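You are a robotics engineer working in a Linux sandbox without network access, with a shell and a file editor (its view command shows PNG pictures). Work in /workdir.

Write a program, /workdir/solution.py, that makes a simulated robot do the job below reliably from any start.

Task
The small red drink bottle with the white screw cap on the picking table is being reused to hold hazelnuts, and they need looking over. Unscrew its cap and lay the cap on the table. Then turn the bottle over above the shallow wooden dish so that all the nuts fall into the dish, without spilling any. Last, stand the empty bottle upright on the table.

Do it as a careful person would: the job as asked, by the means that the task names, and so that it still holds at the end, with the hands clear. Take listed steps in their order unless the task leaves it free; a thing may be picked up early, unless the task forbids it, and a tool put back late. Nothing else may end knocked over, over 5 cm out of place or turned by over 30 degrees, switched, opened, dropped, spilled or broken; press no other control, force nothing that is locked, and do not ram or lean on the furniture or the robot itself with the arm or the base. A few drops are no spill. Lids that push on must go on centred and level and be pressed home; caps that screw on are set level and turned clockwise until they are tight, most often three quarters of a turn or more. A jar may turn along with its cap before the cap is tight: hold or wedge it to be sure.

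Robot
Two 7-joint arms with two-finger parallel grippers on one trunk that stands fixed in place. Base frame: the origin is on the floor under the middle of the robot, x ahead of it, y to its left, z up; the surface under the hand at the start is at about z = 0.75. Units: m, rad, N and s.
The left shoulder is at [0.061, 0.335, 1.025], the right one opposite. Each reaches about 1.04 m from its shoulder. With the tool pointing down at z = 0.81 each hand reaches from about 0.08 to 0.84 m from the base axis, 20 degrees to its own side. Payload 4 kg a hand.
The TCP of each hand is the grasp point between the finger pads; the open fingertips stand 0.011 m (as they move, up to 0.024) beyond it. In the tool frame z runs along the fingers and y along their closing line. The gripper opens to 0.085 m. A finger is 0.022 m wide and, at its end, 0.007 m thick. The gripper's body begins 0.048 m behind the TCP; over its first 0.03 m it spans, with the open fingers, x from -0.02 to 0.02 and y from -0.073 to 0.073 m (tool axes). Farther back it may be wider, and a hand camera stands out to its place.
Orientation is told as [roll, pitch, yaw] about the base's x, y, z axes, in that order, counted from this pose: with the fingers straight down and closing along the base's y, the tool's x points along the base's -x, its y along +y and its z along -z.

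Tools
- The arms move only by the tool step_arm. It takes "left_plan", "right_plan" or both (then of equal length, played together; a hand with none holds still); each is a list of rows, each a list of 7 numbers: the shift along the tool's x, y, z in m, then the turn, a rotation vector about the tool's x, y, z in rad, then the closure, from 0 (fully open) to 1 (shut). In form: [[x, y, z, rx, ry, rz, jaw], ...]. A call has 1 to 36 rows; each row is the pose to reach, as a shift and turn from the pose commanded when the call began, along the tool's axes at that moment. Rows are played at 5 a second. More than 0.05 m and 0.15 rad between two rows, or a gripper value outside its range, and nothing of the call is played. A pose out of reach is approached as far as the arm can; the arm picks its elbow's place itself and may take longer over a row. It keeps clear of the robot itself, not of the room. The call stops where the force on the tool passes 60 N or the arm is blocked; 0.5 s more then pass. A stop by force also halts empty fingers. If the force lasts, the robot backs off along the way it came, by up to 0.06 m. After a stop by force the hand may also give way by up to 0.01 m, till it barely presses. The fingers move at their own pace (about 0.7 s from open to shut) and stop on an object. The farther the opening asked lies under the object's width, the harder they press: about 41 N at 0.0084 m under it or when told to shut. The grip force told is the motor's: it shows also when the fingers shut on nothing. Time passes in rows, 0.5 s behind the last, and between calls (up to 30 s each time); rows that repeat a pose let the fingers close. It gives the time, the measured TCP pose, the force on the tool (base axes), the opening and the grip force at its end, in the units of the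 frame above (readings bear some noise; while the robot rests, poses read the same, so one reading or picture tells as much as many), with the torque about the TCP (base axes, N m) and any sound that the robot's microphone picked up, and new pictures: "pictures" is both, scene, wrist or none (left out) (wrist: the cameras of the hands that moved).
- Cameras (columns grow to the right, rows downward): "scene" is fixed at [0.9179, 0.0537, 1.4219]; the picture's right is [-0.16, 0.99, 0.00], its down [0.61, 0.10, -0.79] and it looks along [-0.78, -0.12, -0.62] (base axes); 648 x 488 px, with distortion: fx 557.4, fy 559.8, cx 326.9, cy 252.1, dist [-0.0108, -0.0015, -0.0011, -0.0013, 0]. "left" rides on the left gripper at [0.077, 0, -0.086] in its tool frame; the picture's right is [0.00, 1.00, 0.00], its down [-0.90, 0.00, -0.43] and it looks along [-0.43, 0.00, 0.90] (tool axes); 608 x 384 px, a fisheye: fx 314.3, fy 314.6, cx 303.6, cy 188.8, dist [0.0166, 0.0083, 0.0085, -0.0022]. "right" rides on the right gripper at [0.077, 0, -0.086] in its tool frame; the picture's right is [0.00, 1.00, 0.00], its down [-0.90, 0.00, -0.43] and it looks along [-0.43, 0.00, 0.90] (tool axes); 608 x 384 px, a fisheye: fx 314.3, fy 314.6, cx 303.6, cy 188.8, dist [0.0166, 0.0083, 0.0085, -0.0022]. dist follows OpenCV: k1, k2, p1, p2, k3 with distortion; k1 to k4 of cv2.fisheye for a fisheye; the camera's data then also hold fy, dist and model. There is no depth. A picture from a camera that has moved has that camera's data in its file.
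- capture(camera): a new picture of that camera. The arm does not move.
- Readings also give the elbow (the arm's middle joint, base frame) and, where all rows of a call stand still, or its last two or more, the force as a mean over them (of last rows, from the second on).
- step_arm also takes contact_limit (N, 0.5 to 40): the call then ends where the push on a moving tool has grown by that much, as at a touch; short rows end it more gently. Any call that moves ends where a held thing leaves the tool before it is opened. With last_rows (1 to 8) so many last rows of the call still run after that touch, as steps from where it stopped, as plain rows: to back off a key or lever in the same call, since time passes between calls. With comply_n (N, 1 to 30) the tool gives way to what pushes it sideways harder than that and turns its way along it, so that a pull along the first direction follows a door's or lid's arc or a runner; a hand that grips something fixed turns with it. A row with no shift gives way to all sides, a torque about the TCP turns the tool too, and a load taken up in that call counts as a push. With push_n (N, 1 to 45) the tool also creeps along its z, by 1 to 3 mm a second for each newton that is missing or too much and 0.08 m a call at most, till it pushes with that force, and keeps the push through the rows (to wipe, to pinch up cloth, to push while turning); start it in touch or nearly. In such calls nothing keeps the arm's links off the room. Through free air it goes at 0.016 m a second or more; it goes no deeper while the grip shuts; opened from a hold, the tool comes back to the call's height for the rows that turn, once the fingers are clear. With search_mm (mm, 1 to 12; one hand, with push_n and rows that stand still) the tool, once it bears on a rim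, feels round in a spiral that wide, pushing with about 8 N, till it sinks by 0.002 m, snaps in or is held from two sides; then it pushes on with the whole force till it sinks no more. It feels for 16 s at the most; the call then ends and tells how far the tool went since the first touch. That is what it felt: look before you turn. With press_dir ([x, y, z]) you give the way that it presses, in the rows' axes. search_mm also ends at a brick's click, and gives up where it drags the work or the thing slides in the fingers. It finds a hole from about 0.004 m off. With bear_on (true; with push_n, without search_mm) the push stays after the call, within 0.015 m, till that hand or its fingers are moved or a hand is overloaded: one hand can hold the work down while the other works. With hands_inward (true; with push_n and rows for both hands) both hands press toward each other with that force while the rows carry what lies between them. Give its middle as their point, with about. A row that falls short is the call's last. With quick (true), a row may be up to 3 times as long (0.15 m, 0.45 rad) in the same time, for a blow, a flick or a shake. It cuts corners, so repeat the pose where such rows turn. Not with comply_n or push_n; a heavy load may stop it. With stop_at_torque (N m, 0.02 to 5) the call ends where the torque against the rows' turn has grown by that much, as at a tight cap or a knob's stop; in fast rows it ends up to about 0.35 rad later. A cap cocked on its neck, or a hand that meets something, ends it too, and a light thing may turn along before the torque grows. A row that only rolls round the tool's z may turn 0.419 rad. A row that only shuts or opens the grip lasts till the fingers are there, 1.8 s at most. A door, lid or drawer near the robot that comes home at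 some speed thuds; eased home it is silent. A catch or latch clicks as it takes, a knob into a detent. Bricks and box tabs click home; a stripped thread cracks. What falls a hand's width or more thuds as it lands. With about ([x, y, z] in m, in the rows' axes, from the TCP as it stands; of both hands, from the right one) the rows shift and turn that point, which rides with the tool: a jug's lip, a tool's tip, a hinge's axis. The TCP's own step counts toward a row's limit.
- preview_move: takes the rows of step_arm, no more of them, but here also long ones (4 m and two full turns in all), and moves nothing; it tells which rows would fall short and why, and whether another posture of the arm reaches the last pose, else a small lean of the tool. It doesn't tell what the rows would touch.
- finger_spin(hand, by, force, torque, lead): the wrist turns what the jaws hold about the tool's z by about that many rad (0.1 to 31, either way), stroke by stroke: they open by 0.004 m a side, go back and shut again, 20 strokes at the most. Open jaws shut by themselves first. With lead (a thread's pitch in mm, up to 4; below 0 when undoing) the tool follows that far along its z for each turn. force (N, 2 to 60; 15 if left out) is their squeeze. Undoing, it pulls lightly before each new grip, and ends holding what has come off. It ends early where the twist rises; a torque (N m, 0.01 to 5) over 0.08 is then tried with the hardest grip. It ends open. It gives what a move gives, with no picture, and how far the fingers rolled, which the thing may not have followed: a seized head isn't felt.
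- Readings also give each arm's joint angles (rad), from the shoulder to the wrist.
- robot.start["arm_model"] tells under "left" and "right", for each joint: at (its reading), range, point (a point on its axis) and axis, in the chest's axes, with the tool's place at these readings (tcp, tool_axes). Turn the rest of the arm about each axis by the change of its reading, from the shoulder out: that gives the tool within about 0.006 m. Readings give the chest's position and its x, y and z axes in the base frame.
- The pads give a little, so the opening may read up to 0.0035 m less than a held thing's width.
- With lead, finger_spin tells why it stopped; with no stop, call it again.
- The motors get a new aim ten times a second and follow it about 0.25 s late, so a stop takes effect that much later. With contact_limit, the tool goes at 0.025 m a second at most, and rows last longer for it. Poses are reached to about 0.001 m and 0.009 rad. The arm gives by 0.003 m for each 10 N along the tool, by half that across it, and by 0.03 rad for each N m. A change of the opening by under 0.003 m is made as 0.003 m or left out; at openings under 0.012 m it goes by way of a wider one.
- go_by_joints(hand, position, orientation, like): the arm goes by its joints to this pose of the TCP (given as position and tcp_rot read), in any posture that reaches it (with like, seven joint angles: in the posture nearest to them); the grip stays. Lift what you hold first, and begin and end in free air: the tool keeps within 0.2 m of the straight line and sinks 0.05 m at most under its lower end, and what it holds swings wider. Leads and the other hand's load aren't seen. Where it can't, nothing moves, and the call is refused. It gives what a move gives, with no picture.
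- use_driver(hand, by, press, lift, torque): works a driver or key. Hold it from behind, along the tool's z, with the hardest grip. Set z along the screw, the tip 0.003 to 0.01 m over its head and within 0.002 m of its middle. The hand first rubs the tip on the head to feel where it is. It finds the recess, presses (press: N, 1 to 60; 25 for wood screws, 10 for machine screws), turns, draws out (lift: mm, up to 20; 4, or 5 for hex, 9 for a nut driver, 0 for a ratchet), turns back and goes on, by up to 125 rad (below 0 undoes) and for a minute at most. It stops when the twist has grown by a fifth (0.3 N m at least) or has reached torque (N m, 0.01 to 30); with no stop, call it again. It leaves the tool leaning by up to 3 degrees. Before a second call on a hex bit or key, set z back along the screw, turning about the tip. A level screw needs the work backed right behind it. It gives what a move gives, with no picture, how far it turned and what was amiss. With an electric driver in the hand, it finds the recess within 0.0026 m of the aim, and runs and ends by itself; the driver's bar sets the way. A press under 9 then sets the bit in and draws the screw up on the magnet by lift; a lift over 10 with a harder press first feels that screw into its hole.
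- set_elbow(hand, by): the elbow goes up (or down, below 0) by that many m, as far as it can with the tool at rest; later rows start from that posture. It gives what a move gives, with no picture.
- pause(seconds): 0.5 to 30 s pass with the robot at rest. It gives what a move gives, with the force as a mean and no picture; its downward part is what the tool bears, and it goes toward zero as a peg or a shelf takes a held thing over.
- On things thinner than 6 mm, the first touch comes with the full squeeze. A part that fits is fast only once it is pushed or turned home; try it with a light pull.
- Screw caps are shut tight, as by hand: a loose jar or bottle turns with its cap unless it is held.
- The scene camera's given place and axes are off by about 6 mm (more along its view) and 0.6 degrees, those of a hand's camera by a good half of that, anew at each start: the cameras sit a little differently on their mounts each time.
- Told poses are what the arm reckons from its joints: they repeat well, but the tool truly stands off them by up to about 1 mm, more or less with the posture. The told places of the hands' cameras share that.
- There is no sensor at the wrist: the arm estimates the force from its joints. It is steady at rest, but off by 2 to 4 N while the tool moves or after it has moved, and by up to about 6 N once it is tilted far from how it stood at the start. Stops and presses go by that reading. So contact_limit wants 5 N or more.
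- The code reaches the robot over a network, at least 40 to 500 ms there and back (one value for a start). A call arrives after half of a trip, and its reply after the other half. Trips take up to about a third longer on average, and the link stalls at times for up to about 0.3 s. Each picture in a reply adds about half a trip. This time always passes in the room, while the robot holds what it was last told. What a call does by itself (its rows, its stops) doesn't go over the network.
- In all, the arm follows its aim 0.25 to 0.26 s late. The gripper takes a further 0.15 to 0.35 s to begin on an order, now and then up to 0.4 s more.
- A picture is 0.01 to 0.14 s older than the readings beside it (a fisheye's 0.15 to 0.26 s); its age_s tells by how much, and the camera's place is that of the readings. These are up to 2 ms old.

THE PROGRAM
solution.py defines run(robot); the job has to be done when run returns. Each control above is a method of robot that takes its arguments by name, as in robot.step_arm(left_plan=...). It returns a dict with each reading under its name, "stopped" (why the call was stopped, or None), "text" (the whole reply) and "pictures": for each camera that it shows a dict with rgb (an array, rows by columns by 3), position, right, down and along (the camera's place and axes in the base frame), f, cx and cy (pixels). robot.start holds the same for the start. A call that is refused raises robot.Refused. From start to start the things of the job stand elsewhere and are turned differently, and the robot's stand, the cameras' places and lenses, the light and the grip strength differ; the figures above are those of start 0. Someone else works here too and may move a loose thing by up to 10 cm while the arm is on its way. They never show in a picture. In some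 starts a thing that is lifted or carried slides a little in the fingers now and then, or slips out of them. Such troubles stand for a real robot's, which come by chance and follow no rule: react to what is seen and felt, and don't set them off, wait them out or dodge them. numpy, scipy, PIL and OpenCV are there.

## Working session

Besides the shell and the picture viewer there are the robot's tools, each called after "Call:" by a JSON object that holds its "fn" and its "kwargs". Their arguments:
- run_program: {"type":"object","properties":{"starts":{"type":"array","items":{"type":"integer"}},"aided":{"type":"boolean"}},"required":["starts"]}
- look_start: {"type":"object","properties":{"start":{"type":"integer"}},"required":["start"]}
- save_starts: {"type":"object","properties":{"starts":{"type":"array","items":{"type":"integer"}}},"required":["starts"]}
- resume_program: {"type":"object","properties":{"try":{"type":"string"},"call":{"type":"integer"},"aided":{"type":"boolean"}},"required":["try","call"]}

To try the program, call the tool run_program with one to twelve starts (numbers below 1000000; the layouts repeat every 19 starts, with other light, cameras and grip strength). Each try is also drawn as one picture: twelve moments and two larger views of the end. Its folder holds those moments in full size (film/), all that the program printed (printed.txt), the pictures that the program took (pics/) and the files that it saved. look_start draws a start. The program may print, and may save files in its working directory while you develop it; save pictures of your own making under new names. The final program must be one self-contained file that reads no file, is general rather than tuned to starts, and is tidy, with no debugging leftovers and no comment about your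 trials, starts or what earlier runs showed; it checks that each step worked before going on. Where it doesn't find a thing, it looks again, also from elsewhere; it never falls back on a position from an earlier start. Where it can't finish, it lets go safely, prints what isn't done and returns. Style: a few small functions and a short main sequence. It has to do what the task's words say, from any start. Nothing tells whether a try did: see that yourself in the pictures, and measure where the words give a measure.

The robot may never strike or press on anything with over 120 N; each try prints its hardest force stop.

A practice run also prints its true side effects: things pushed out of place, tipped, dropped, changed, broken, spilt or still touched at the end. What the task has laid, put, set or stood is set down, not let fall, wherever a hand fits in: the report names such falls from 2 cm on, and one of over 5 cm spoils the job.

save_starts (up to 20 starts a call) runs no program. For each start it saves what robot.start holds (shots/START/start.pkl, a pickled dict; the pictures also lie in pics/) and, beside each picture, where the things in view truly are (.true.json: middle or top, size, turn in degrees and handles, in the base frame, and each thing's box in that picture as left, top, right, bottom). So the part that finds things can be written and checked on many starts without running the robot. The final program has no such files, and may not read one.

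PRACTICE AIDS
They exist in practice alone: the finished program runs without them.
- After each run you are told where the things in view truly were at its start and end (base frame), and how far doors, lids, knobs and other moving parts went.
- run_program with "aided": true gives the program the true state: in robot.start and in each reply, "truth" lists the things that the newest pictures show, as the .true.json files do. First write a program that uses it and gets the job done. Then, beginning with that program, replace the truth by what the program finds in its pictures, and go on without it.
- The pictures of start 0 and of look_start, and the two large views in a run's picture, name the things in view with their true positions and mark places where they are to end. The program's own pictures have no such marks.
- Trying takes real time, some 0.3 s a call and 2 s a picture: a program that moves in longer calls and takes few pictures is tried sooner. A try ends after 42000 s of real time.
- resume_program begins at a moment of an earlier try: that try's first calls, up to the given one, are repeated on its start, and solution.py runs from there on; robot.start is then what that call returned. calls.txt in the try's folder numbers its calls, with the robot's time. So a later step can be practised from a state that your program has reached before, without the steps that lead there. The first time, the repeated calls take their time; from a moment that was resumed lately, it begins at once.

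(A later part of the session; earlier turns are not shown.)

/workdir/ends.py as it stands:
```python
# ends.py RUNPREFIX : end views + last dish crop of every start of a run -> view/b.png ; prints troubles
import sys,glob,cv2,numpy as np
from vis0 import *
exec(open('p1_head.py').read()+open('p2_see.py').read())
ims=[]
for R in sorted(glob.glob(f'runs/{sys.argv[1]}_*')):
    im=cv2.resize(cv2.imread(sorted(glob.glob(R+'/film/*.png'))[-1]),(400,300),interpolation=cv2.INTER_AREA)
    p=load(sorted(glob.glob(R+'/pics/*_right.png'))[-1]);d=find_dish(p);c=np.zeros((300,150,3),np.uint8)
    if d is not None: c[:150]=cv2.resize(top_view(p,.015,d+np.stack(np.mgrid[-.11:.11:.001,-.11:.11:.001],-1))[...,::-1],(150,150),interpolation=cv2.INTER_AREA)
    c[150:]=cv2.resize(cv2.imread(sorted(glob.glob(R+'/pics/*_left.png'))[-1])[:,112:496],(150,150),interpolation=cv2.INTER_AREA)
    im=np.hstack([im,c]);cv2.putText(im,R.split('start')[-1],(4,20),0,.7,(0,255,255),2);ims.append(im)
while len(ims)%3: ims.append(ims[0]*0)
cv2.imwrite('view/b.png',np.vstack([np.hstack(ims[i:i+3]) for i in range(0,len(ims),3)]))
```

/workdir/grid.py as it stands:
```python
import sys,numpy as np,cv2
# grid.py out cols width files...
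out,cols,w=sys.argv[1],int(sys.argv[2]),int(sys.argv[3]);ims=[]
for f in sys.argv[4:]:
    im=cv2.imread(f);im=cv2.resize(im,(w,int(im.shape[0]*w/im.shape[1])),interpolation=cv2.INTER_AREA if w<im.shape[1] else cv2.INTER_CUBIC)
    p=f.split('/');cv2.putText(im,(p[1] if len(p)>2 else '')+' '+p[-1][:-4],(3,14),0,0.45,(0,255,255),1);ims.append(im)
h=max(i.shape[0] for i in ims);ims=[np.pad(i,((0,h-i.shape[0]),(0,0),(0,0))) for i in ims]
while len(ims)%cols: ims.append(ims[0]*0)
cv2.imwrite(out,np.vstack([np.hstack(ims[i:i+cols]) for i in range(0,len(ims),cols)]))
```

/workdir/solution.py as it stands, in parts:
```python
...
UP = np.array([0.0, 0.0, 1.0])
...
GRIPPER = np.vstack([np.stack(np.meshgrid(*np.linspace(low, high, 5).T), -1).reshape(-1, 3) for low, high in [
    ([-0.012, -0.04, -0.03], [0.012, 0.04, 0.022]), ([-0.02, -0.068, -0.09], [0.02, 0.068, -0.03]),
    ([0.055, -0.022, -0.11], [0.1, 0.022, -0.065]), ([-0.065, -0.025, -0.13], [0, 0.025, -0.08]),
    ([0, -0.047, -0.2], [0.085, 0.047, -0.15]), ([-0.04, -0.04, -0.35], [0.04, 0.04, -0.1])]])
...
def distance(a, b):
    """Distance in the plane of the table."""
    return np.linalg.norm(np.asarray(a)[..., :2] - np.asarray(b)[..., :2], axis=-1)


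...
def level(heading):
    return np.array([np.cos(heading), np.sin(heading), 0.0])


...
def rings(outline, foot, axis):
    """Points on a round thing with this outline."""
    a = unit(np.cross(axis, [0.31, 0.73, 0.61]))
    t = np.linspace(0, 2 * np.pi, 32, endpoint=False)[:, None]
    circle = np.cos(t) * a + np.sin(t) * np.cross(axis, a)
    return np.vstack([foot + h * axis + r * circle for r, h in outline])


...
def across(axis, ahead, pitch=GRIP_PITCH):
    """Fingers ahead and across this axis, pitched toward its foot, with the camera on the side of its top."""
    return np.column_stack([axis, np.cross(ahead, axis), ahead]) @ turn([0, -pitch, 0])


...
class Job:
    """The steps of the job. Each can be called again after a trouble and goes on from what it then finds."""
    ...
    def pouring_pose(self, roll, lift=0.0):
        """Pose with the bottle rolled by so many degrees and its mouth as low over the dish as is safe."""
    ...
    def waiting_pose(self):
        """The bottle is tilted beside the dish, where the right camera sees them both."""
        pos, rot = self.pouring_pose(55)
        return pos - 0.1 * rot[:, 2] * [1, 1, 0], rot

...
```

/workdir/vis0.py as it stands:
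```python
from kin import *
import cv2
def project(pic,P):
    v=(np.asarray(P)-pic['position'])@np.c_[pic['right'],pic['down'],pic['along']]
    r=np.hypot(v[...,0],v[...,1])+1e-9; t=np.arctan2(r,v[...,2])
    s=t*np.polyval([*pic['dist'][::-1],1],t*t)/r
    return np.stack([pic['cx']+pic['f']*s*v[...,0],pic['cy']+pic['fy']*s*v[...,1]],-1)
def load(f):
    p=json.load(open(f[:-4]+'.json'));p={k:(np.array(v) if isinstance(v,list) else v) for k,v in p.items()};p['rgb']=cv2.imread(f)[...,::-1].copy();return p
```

```bash
cd /workdir && python3 ends.py 029 && R=runs/029_start612345/pics; ls $R/*.png | xargs -n1 basename | tr '\n' ' '; python3 grid.py view/a.png 5 330 $(ls $R/*_left.png $R/*_right.png | sort)
```

```text
000_left.png 000_right.png 000_scene.png 006_left.png 009_left.png 013_right.png 015_right.png 019_left.png 022_left.png 025_left.png 027_left.png 029_left.png 032_left.png 034_left.png 038_right.png 042_right.png 048_left.png 052_right.png 054_right.png 057_right.png 060_right.png 068_right.png 076_right.png 078_right.png 083_right.png 085_right.png 090_right.png 093_right.png 098_right.png 100_right.png 103_right.png 110_left.png 
```

View /workdir/view/b.png

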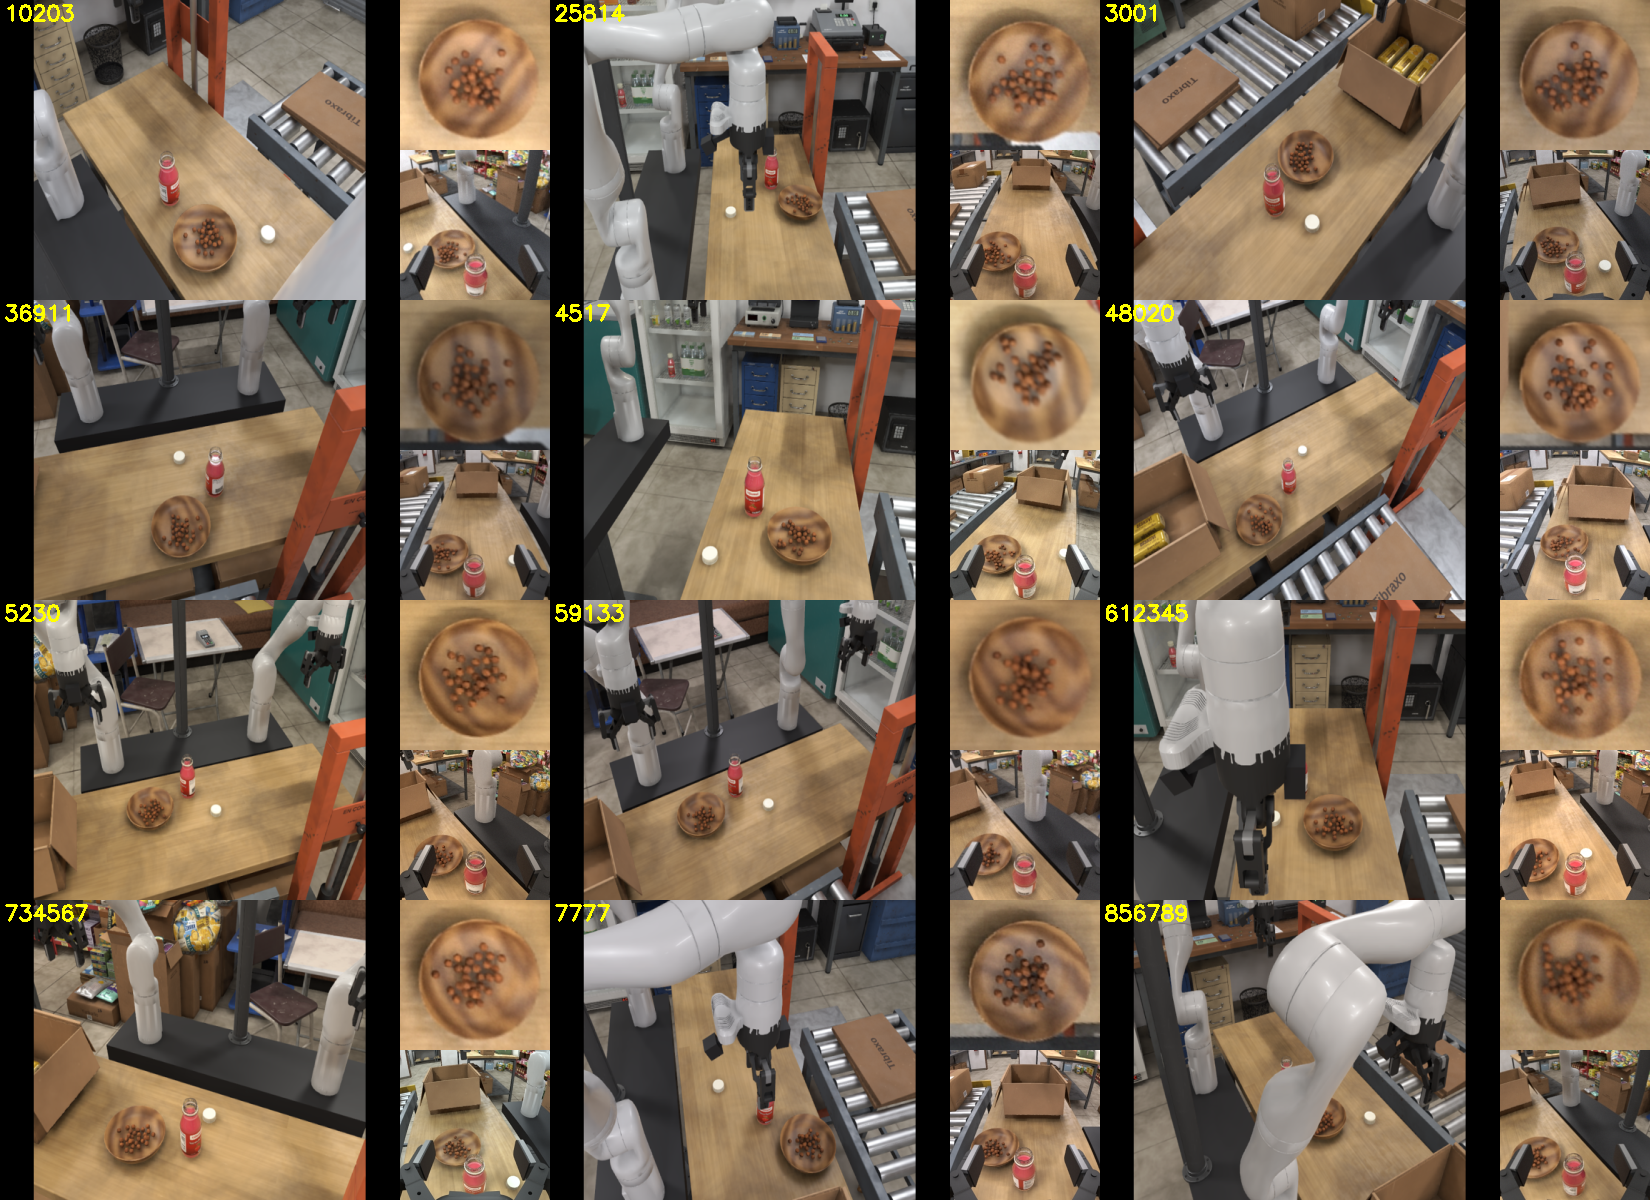

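View /workdir/runs/029_start612345/film.png

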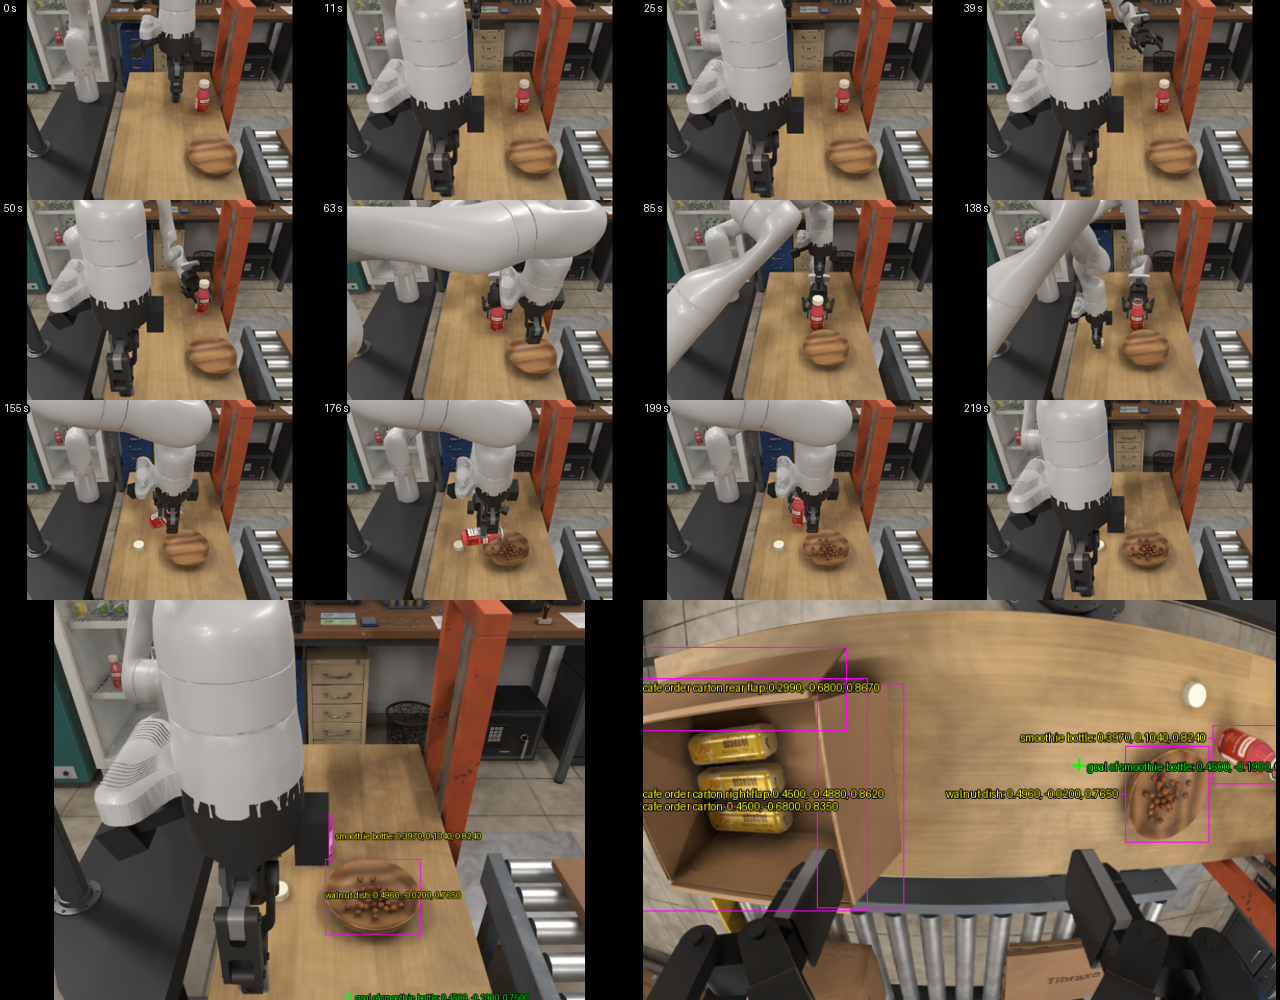

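View /workdir/runs/029_start25814/film.png

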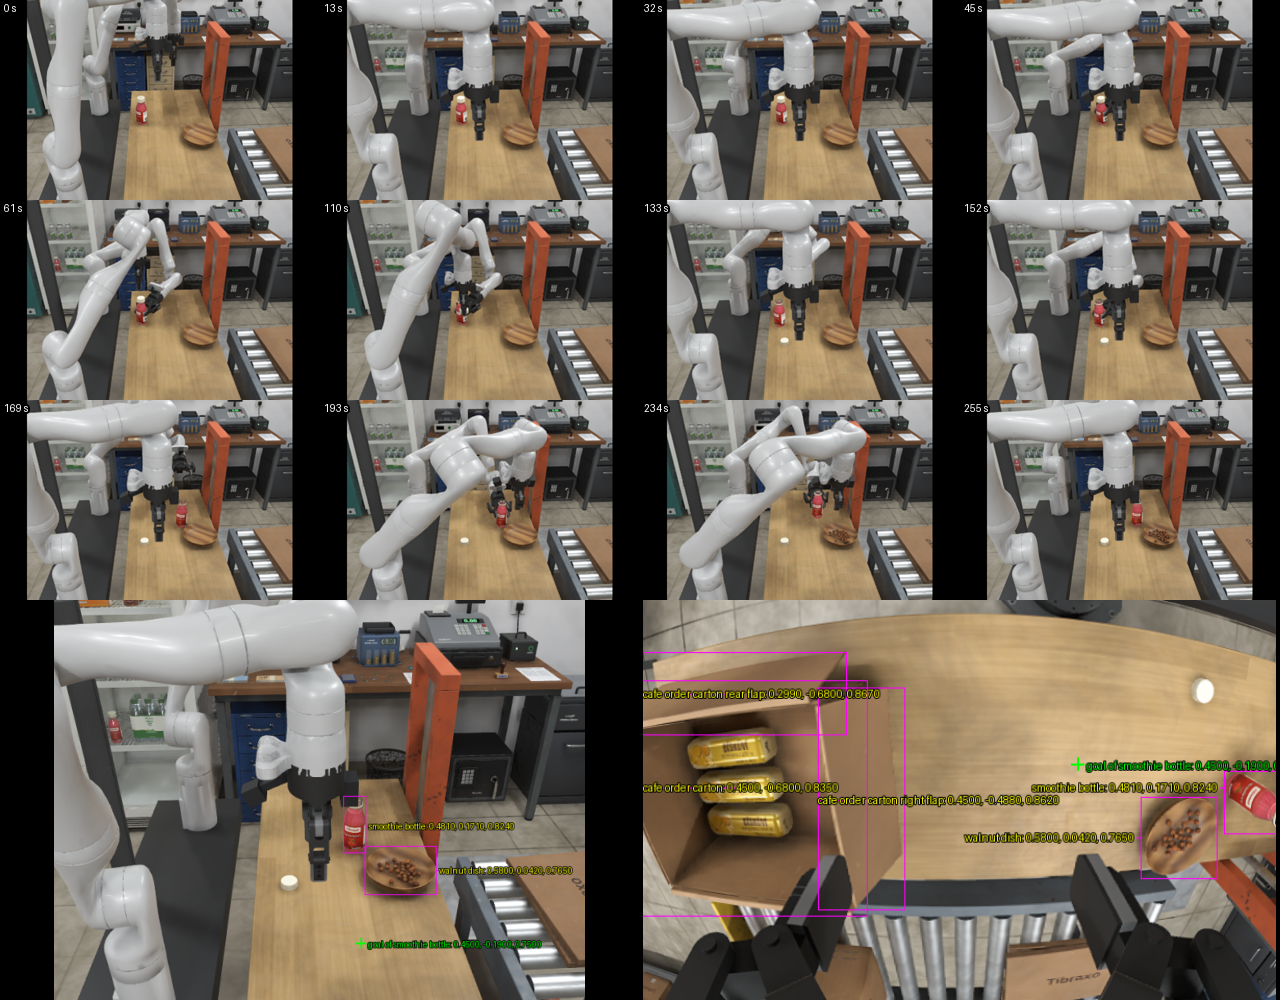

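```bash
cd /workdir && R=runs/029_start612345/pics; python3 grid.py view/a.png 3 520 $R/038_right.png $R/042_right.png $R/048_left.png $R/052_right.png $R/054_right.png $R/057_right.png; sed -n 28,48p runs/029_start612345/calls.txt
```

```text
28 50.2 s step_arm
29 52.9 s step_arm
30 53.2 s capture
31 54.9 s step_arm
32 57.3 s step_arm
33 57.6 s capture
34 60.0 s step_arm
35 62.5 s step_arm
36 64.4 s step_arm
37 65.5 s step_arm
38 65.8 s capture
39 68.3 s step_arm
40 69.3 s step_arm
41 69.6 s capture
42 71.3 s step_arm
43 71.5 s capture
44 78.4 s step_arm
45 78.7 s capture
46 85.3 s step_arm
47 85.6 s capture
48 87.6 s step_arm
```

View /workdir/view/a.png

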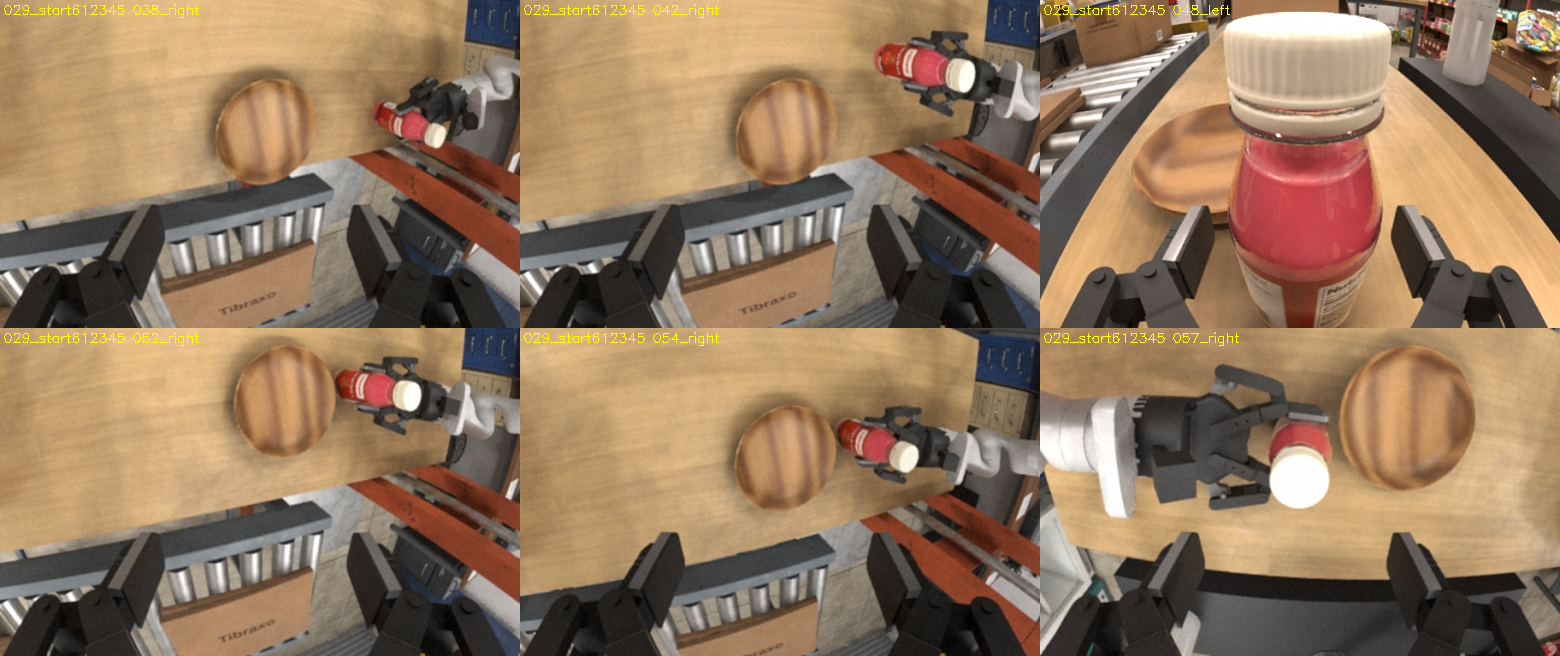

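```bash
cd /workdir
cat > t_clear.py <<'EOF'
import numpy as np, importlib.util
spec=importlib.util.spec_from_file_location('s','solution.py');s=importlib.util.module_from_spec(spec);spec.loader.exec_module(s)
from s_stub import *
EOF
cat > t_clear.py <<'EOF'
import numpy as np, solution as s
j=s.Job.__new__(s.Job)
for dish,edge in (((0.448,-0.17),0.6),((0.585,-0.053),0.65),((0.301,-0.015),0.6)):
    j.dish=np.array(dish);j.far_edge=edge
    rot=s.across(s.UP,s.level(-1.2));j.foot=(-s.GRIP_HEIGHT*s.UP)@rot;j.axis=s.UP@rot
    b=s.rings(s.LABEL+s.BREAST+s.COLLAR+[(0.018,s.MOUTH_HEIGHT)],j.foot,j.axis)
    print(dish)
    for name,(p,r) in [('wait',j.waiting_pose())]+[(k,j.pouring_pose(k)) for k in (55,67,79,91,97,110,130,180)]:
        B=p+b@r.T;G=p+s.GRIPPER@r.T
        i=B[:,2].argmin();g=G[:,2].argmin()
        print('  ',name,'bottle low %.3f at %.3f from dish; gripper low %.3f at %.3f'%(B[i,2]-.75,s.distance(B[i],j.dish),G[g,2]-.75,s.distance(G[g],j.dish)))
EOF
python3 t_clear.py
```

```text
(0.448, -0.17)
   wait bottle low 0.031 at 0.143 from dish; gripper low 0.041 at 0.156
   55 bottle low 0.031 at 0.109 from dish; gripper low 0.041 at 0.074
   67 bottle low 0.042 at 0.128 from dish; gripper low 0.041 at 0.089
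   79 bottle low 0.051 at 0.143 from dish; gripper low 0.039 at 0.102
   91 bottle low 0.060 at 0.144 from dish; gripper low 0.041 at 0.077
   97 bottle low 0.065 at 0.072 from dish; gripper low 0.041 at 0.082
   110 bottle low 0.058 at 0.012 from dish; gripper low 0.041 at 0.090
   130 bottle low 0.035 at 0.016 from dish; gripper low 0.036 at 0.053
   180 bottle low 0.054 at 0.019 from dish; gripper low 0.039 at 0.052
(0.585, -0.053)
   wait bottle low 0.031 at 0.143 from dish; gripper low 0.041 at 0.156
   55 bottle low 0.031 at 0.109 from dish; gripper low 0.041 at 0.074
   67 bottle low 0.042 at 0.128 from dish; gripper low 0.041 at 0.089
   79 bottle low 0.051 at 0.143 from dish; gripper low 0.039 at 0.102
   91 bottle low 0.060 at 0.144 from dish; gripper low 0.041 at 0.077
   97 bottle low 0.065 at 0.072 from dish; gripper low 0.041 at 0.082
   110 bottle low 0.058 at 0.012 from dish; gripper low 0.041 at 0.090
   130 bottle low 0.035 at 0.016 from dish; gripper low 0.036 at 0.053
   180 bottle low 0.054 at 0.019 from dish; gripper low 0.039 at 0.052
(0.301, -0.015)
   wait bottle low 0.031 at 0.143 from dish; gripper low 0.041 at 0.156
   55 bottle low 0.031 at 0.109 from dish; gripper low 0.041 at 0.074
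   67 bottle low 0.042 at 0.128 from dish; gripper low 0.041 at 0.089
   79 bottle low 0.051 at 0.143 from dish; gripper low 0.039 at 0.102
   91 bottle low 0.060 at 0.144 from dish; gripper low 0.041 at 0.077
   97 bottle low 0.065 at 0.072 from dish; gripper low 0.041 at 0.082
   110 bottle low 0.058 at 0.012 from dish; gripper low 0.041 at 0.090
   130 bottle low 0.035 at 0.016 from dish; gripper low 0.036 at 0.053
   180 bottle low 0.054 at 0.019 from dish; gripper low 0.039 at 0.052
```

```bash
cd /workdir && for r in runs/027_start200 runs/028_start222 runs/029_start612345; do cmp solution.py $r/solution.py && echo "same as $r"; done; grep -nE "open\(|imread|imwrite|pickle|truth|np\.load|INJECT" solution.py; grep -c "Done\.$" runs/02[789]_*/printed.txt | cut -d: -f2 | sort | uniq -c; grep -l Trouble runs/02[789]_*/printed.txt
```

```text
same as runs/027_start200
same as runs/028_start222
same as runs/029_start612345
     36 1
runs/028_start215/printed.txt
runs/028_start222/printed.txt
runs/029_start25814/printed.txt
```

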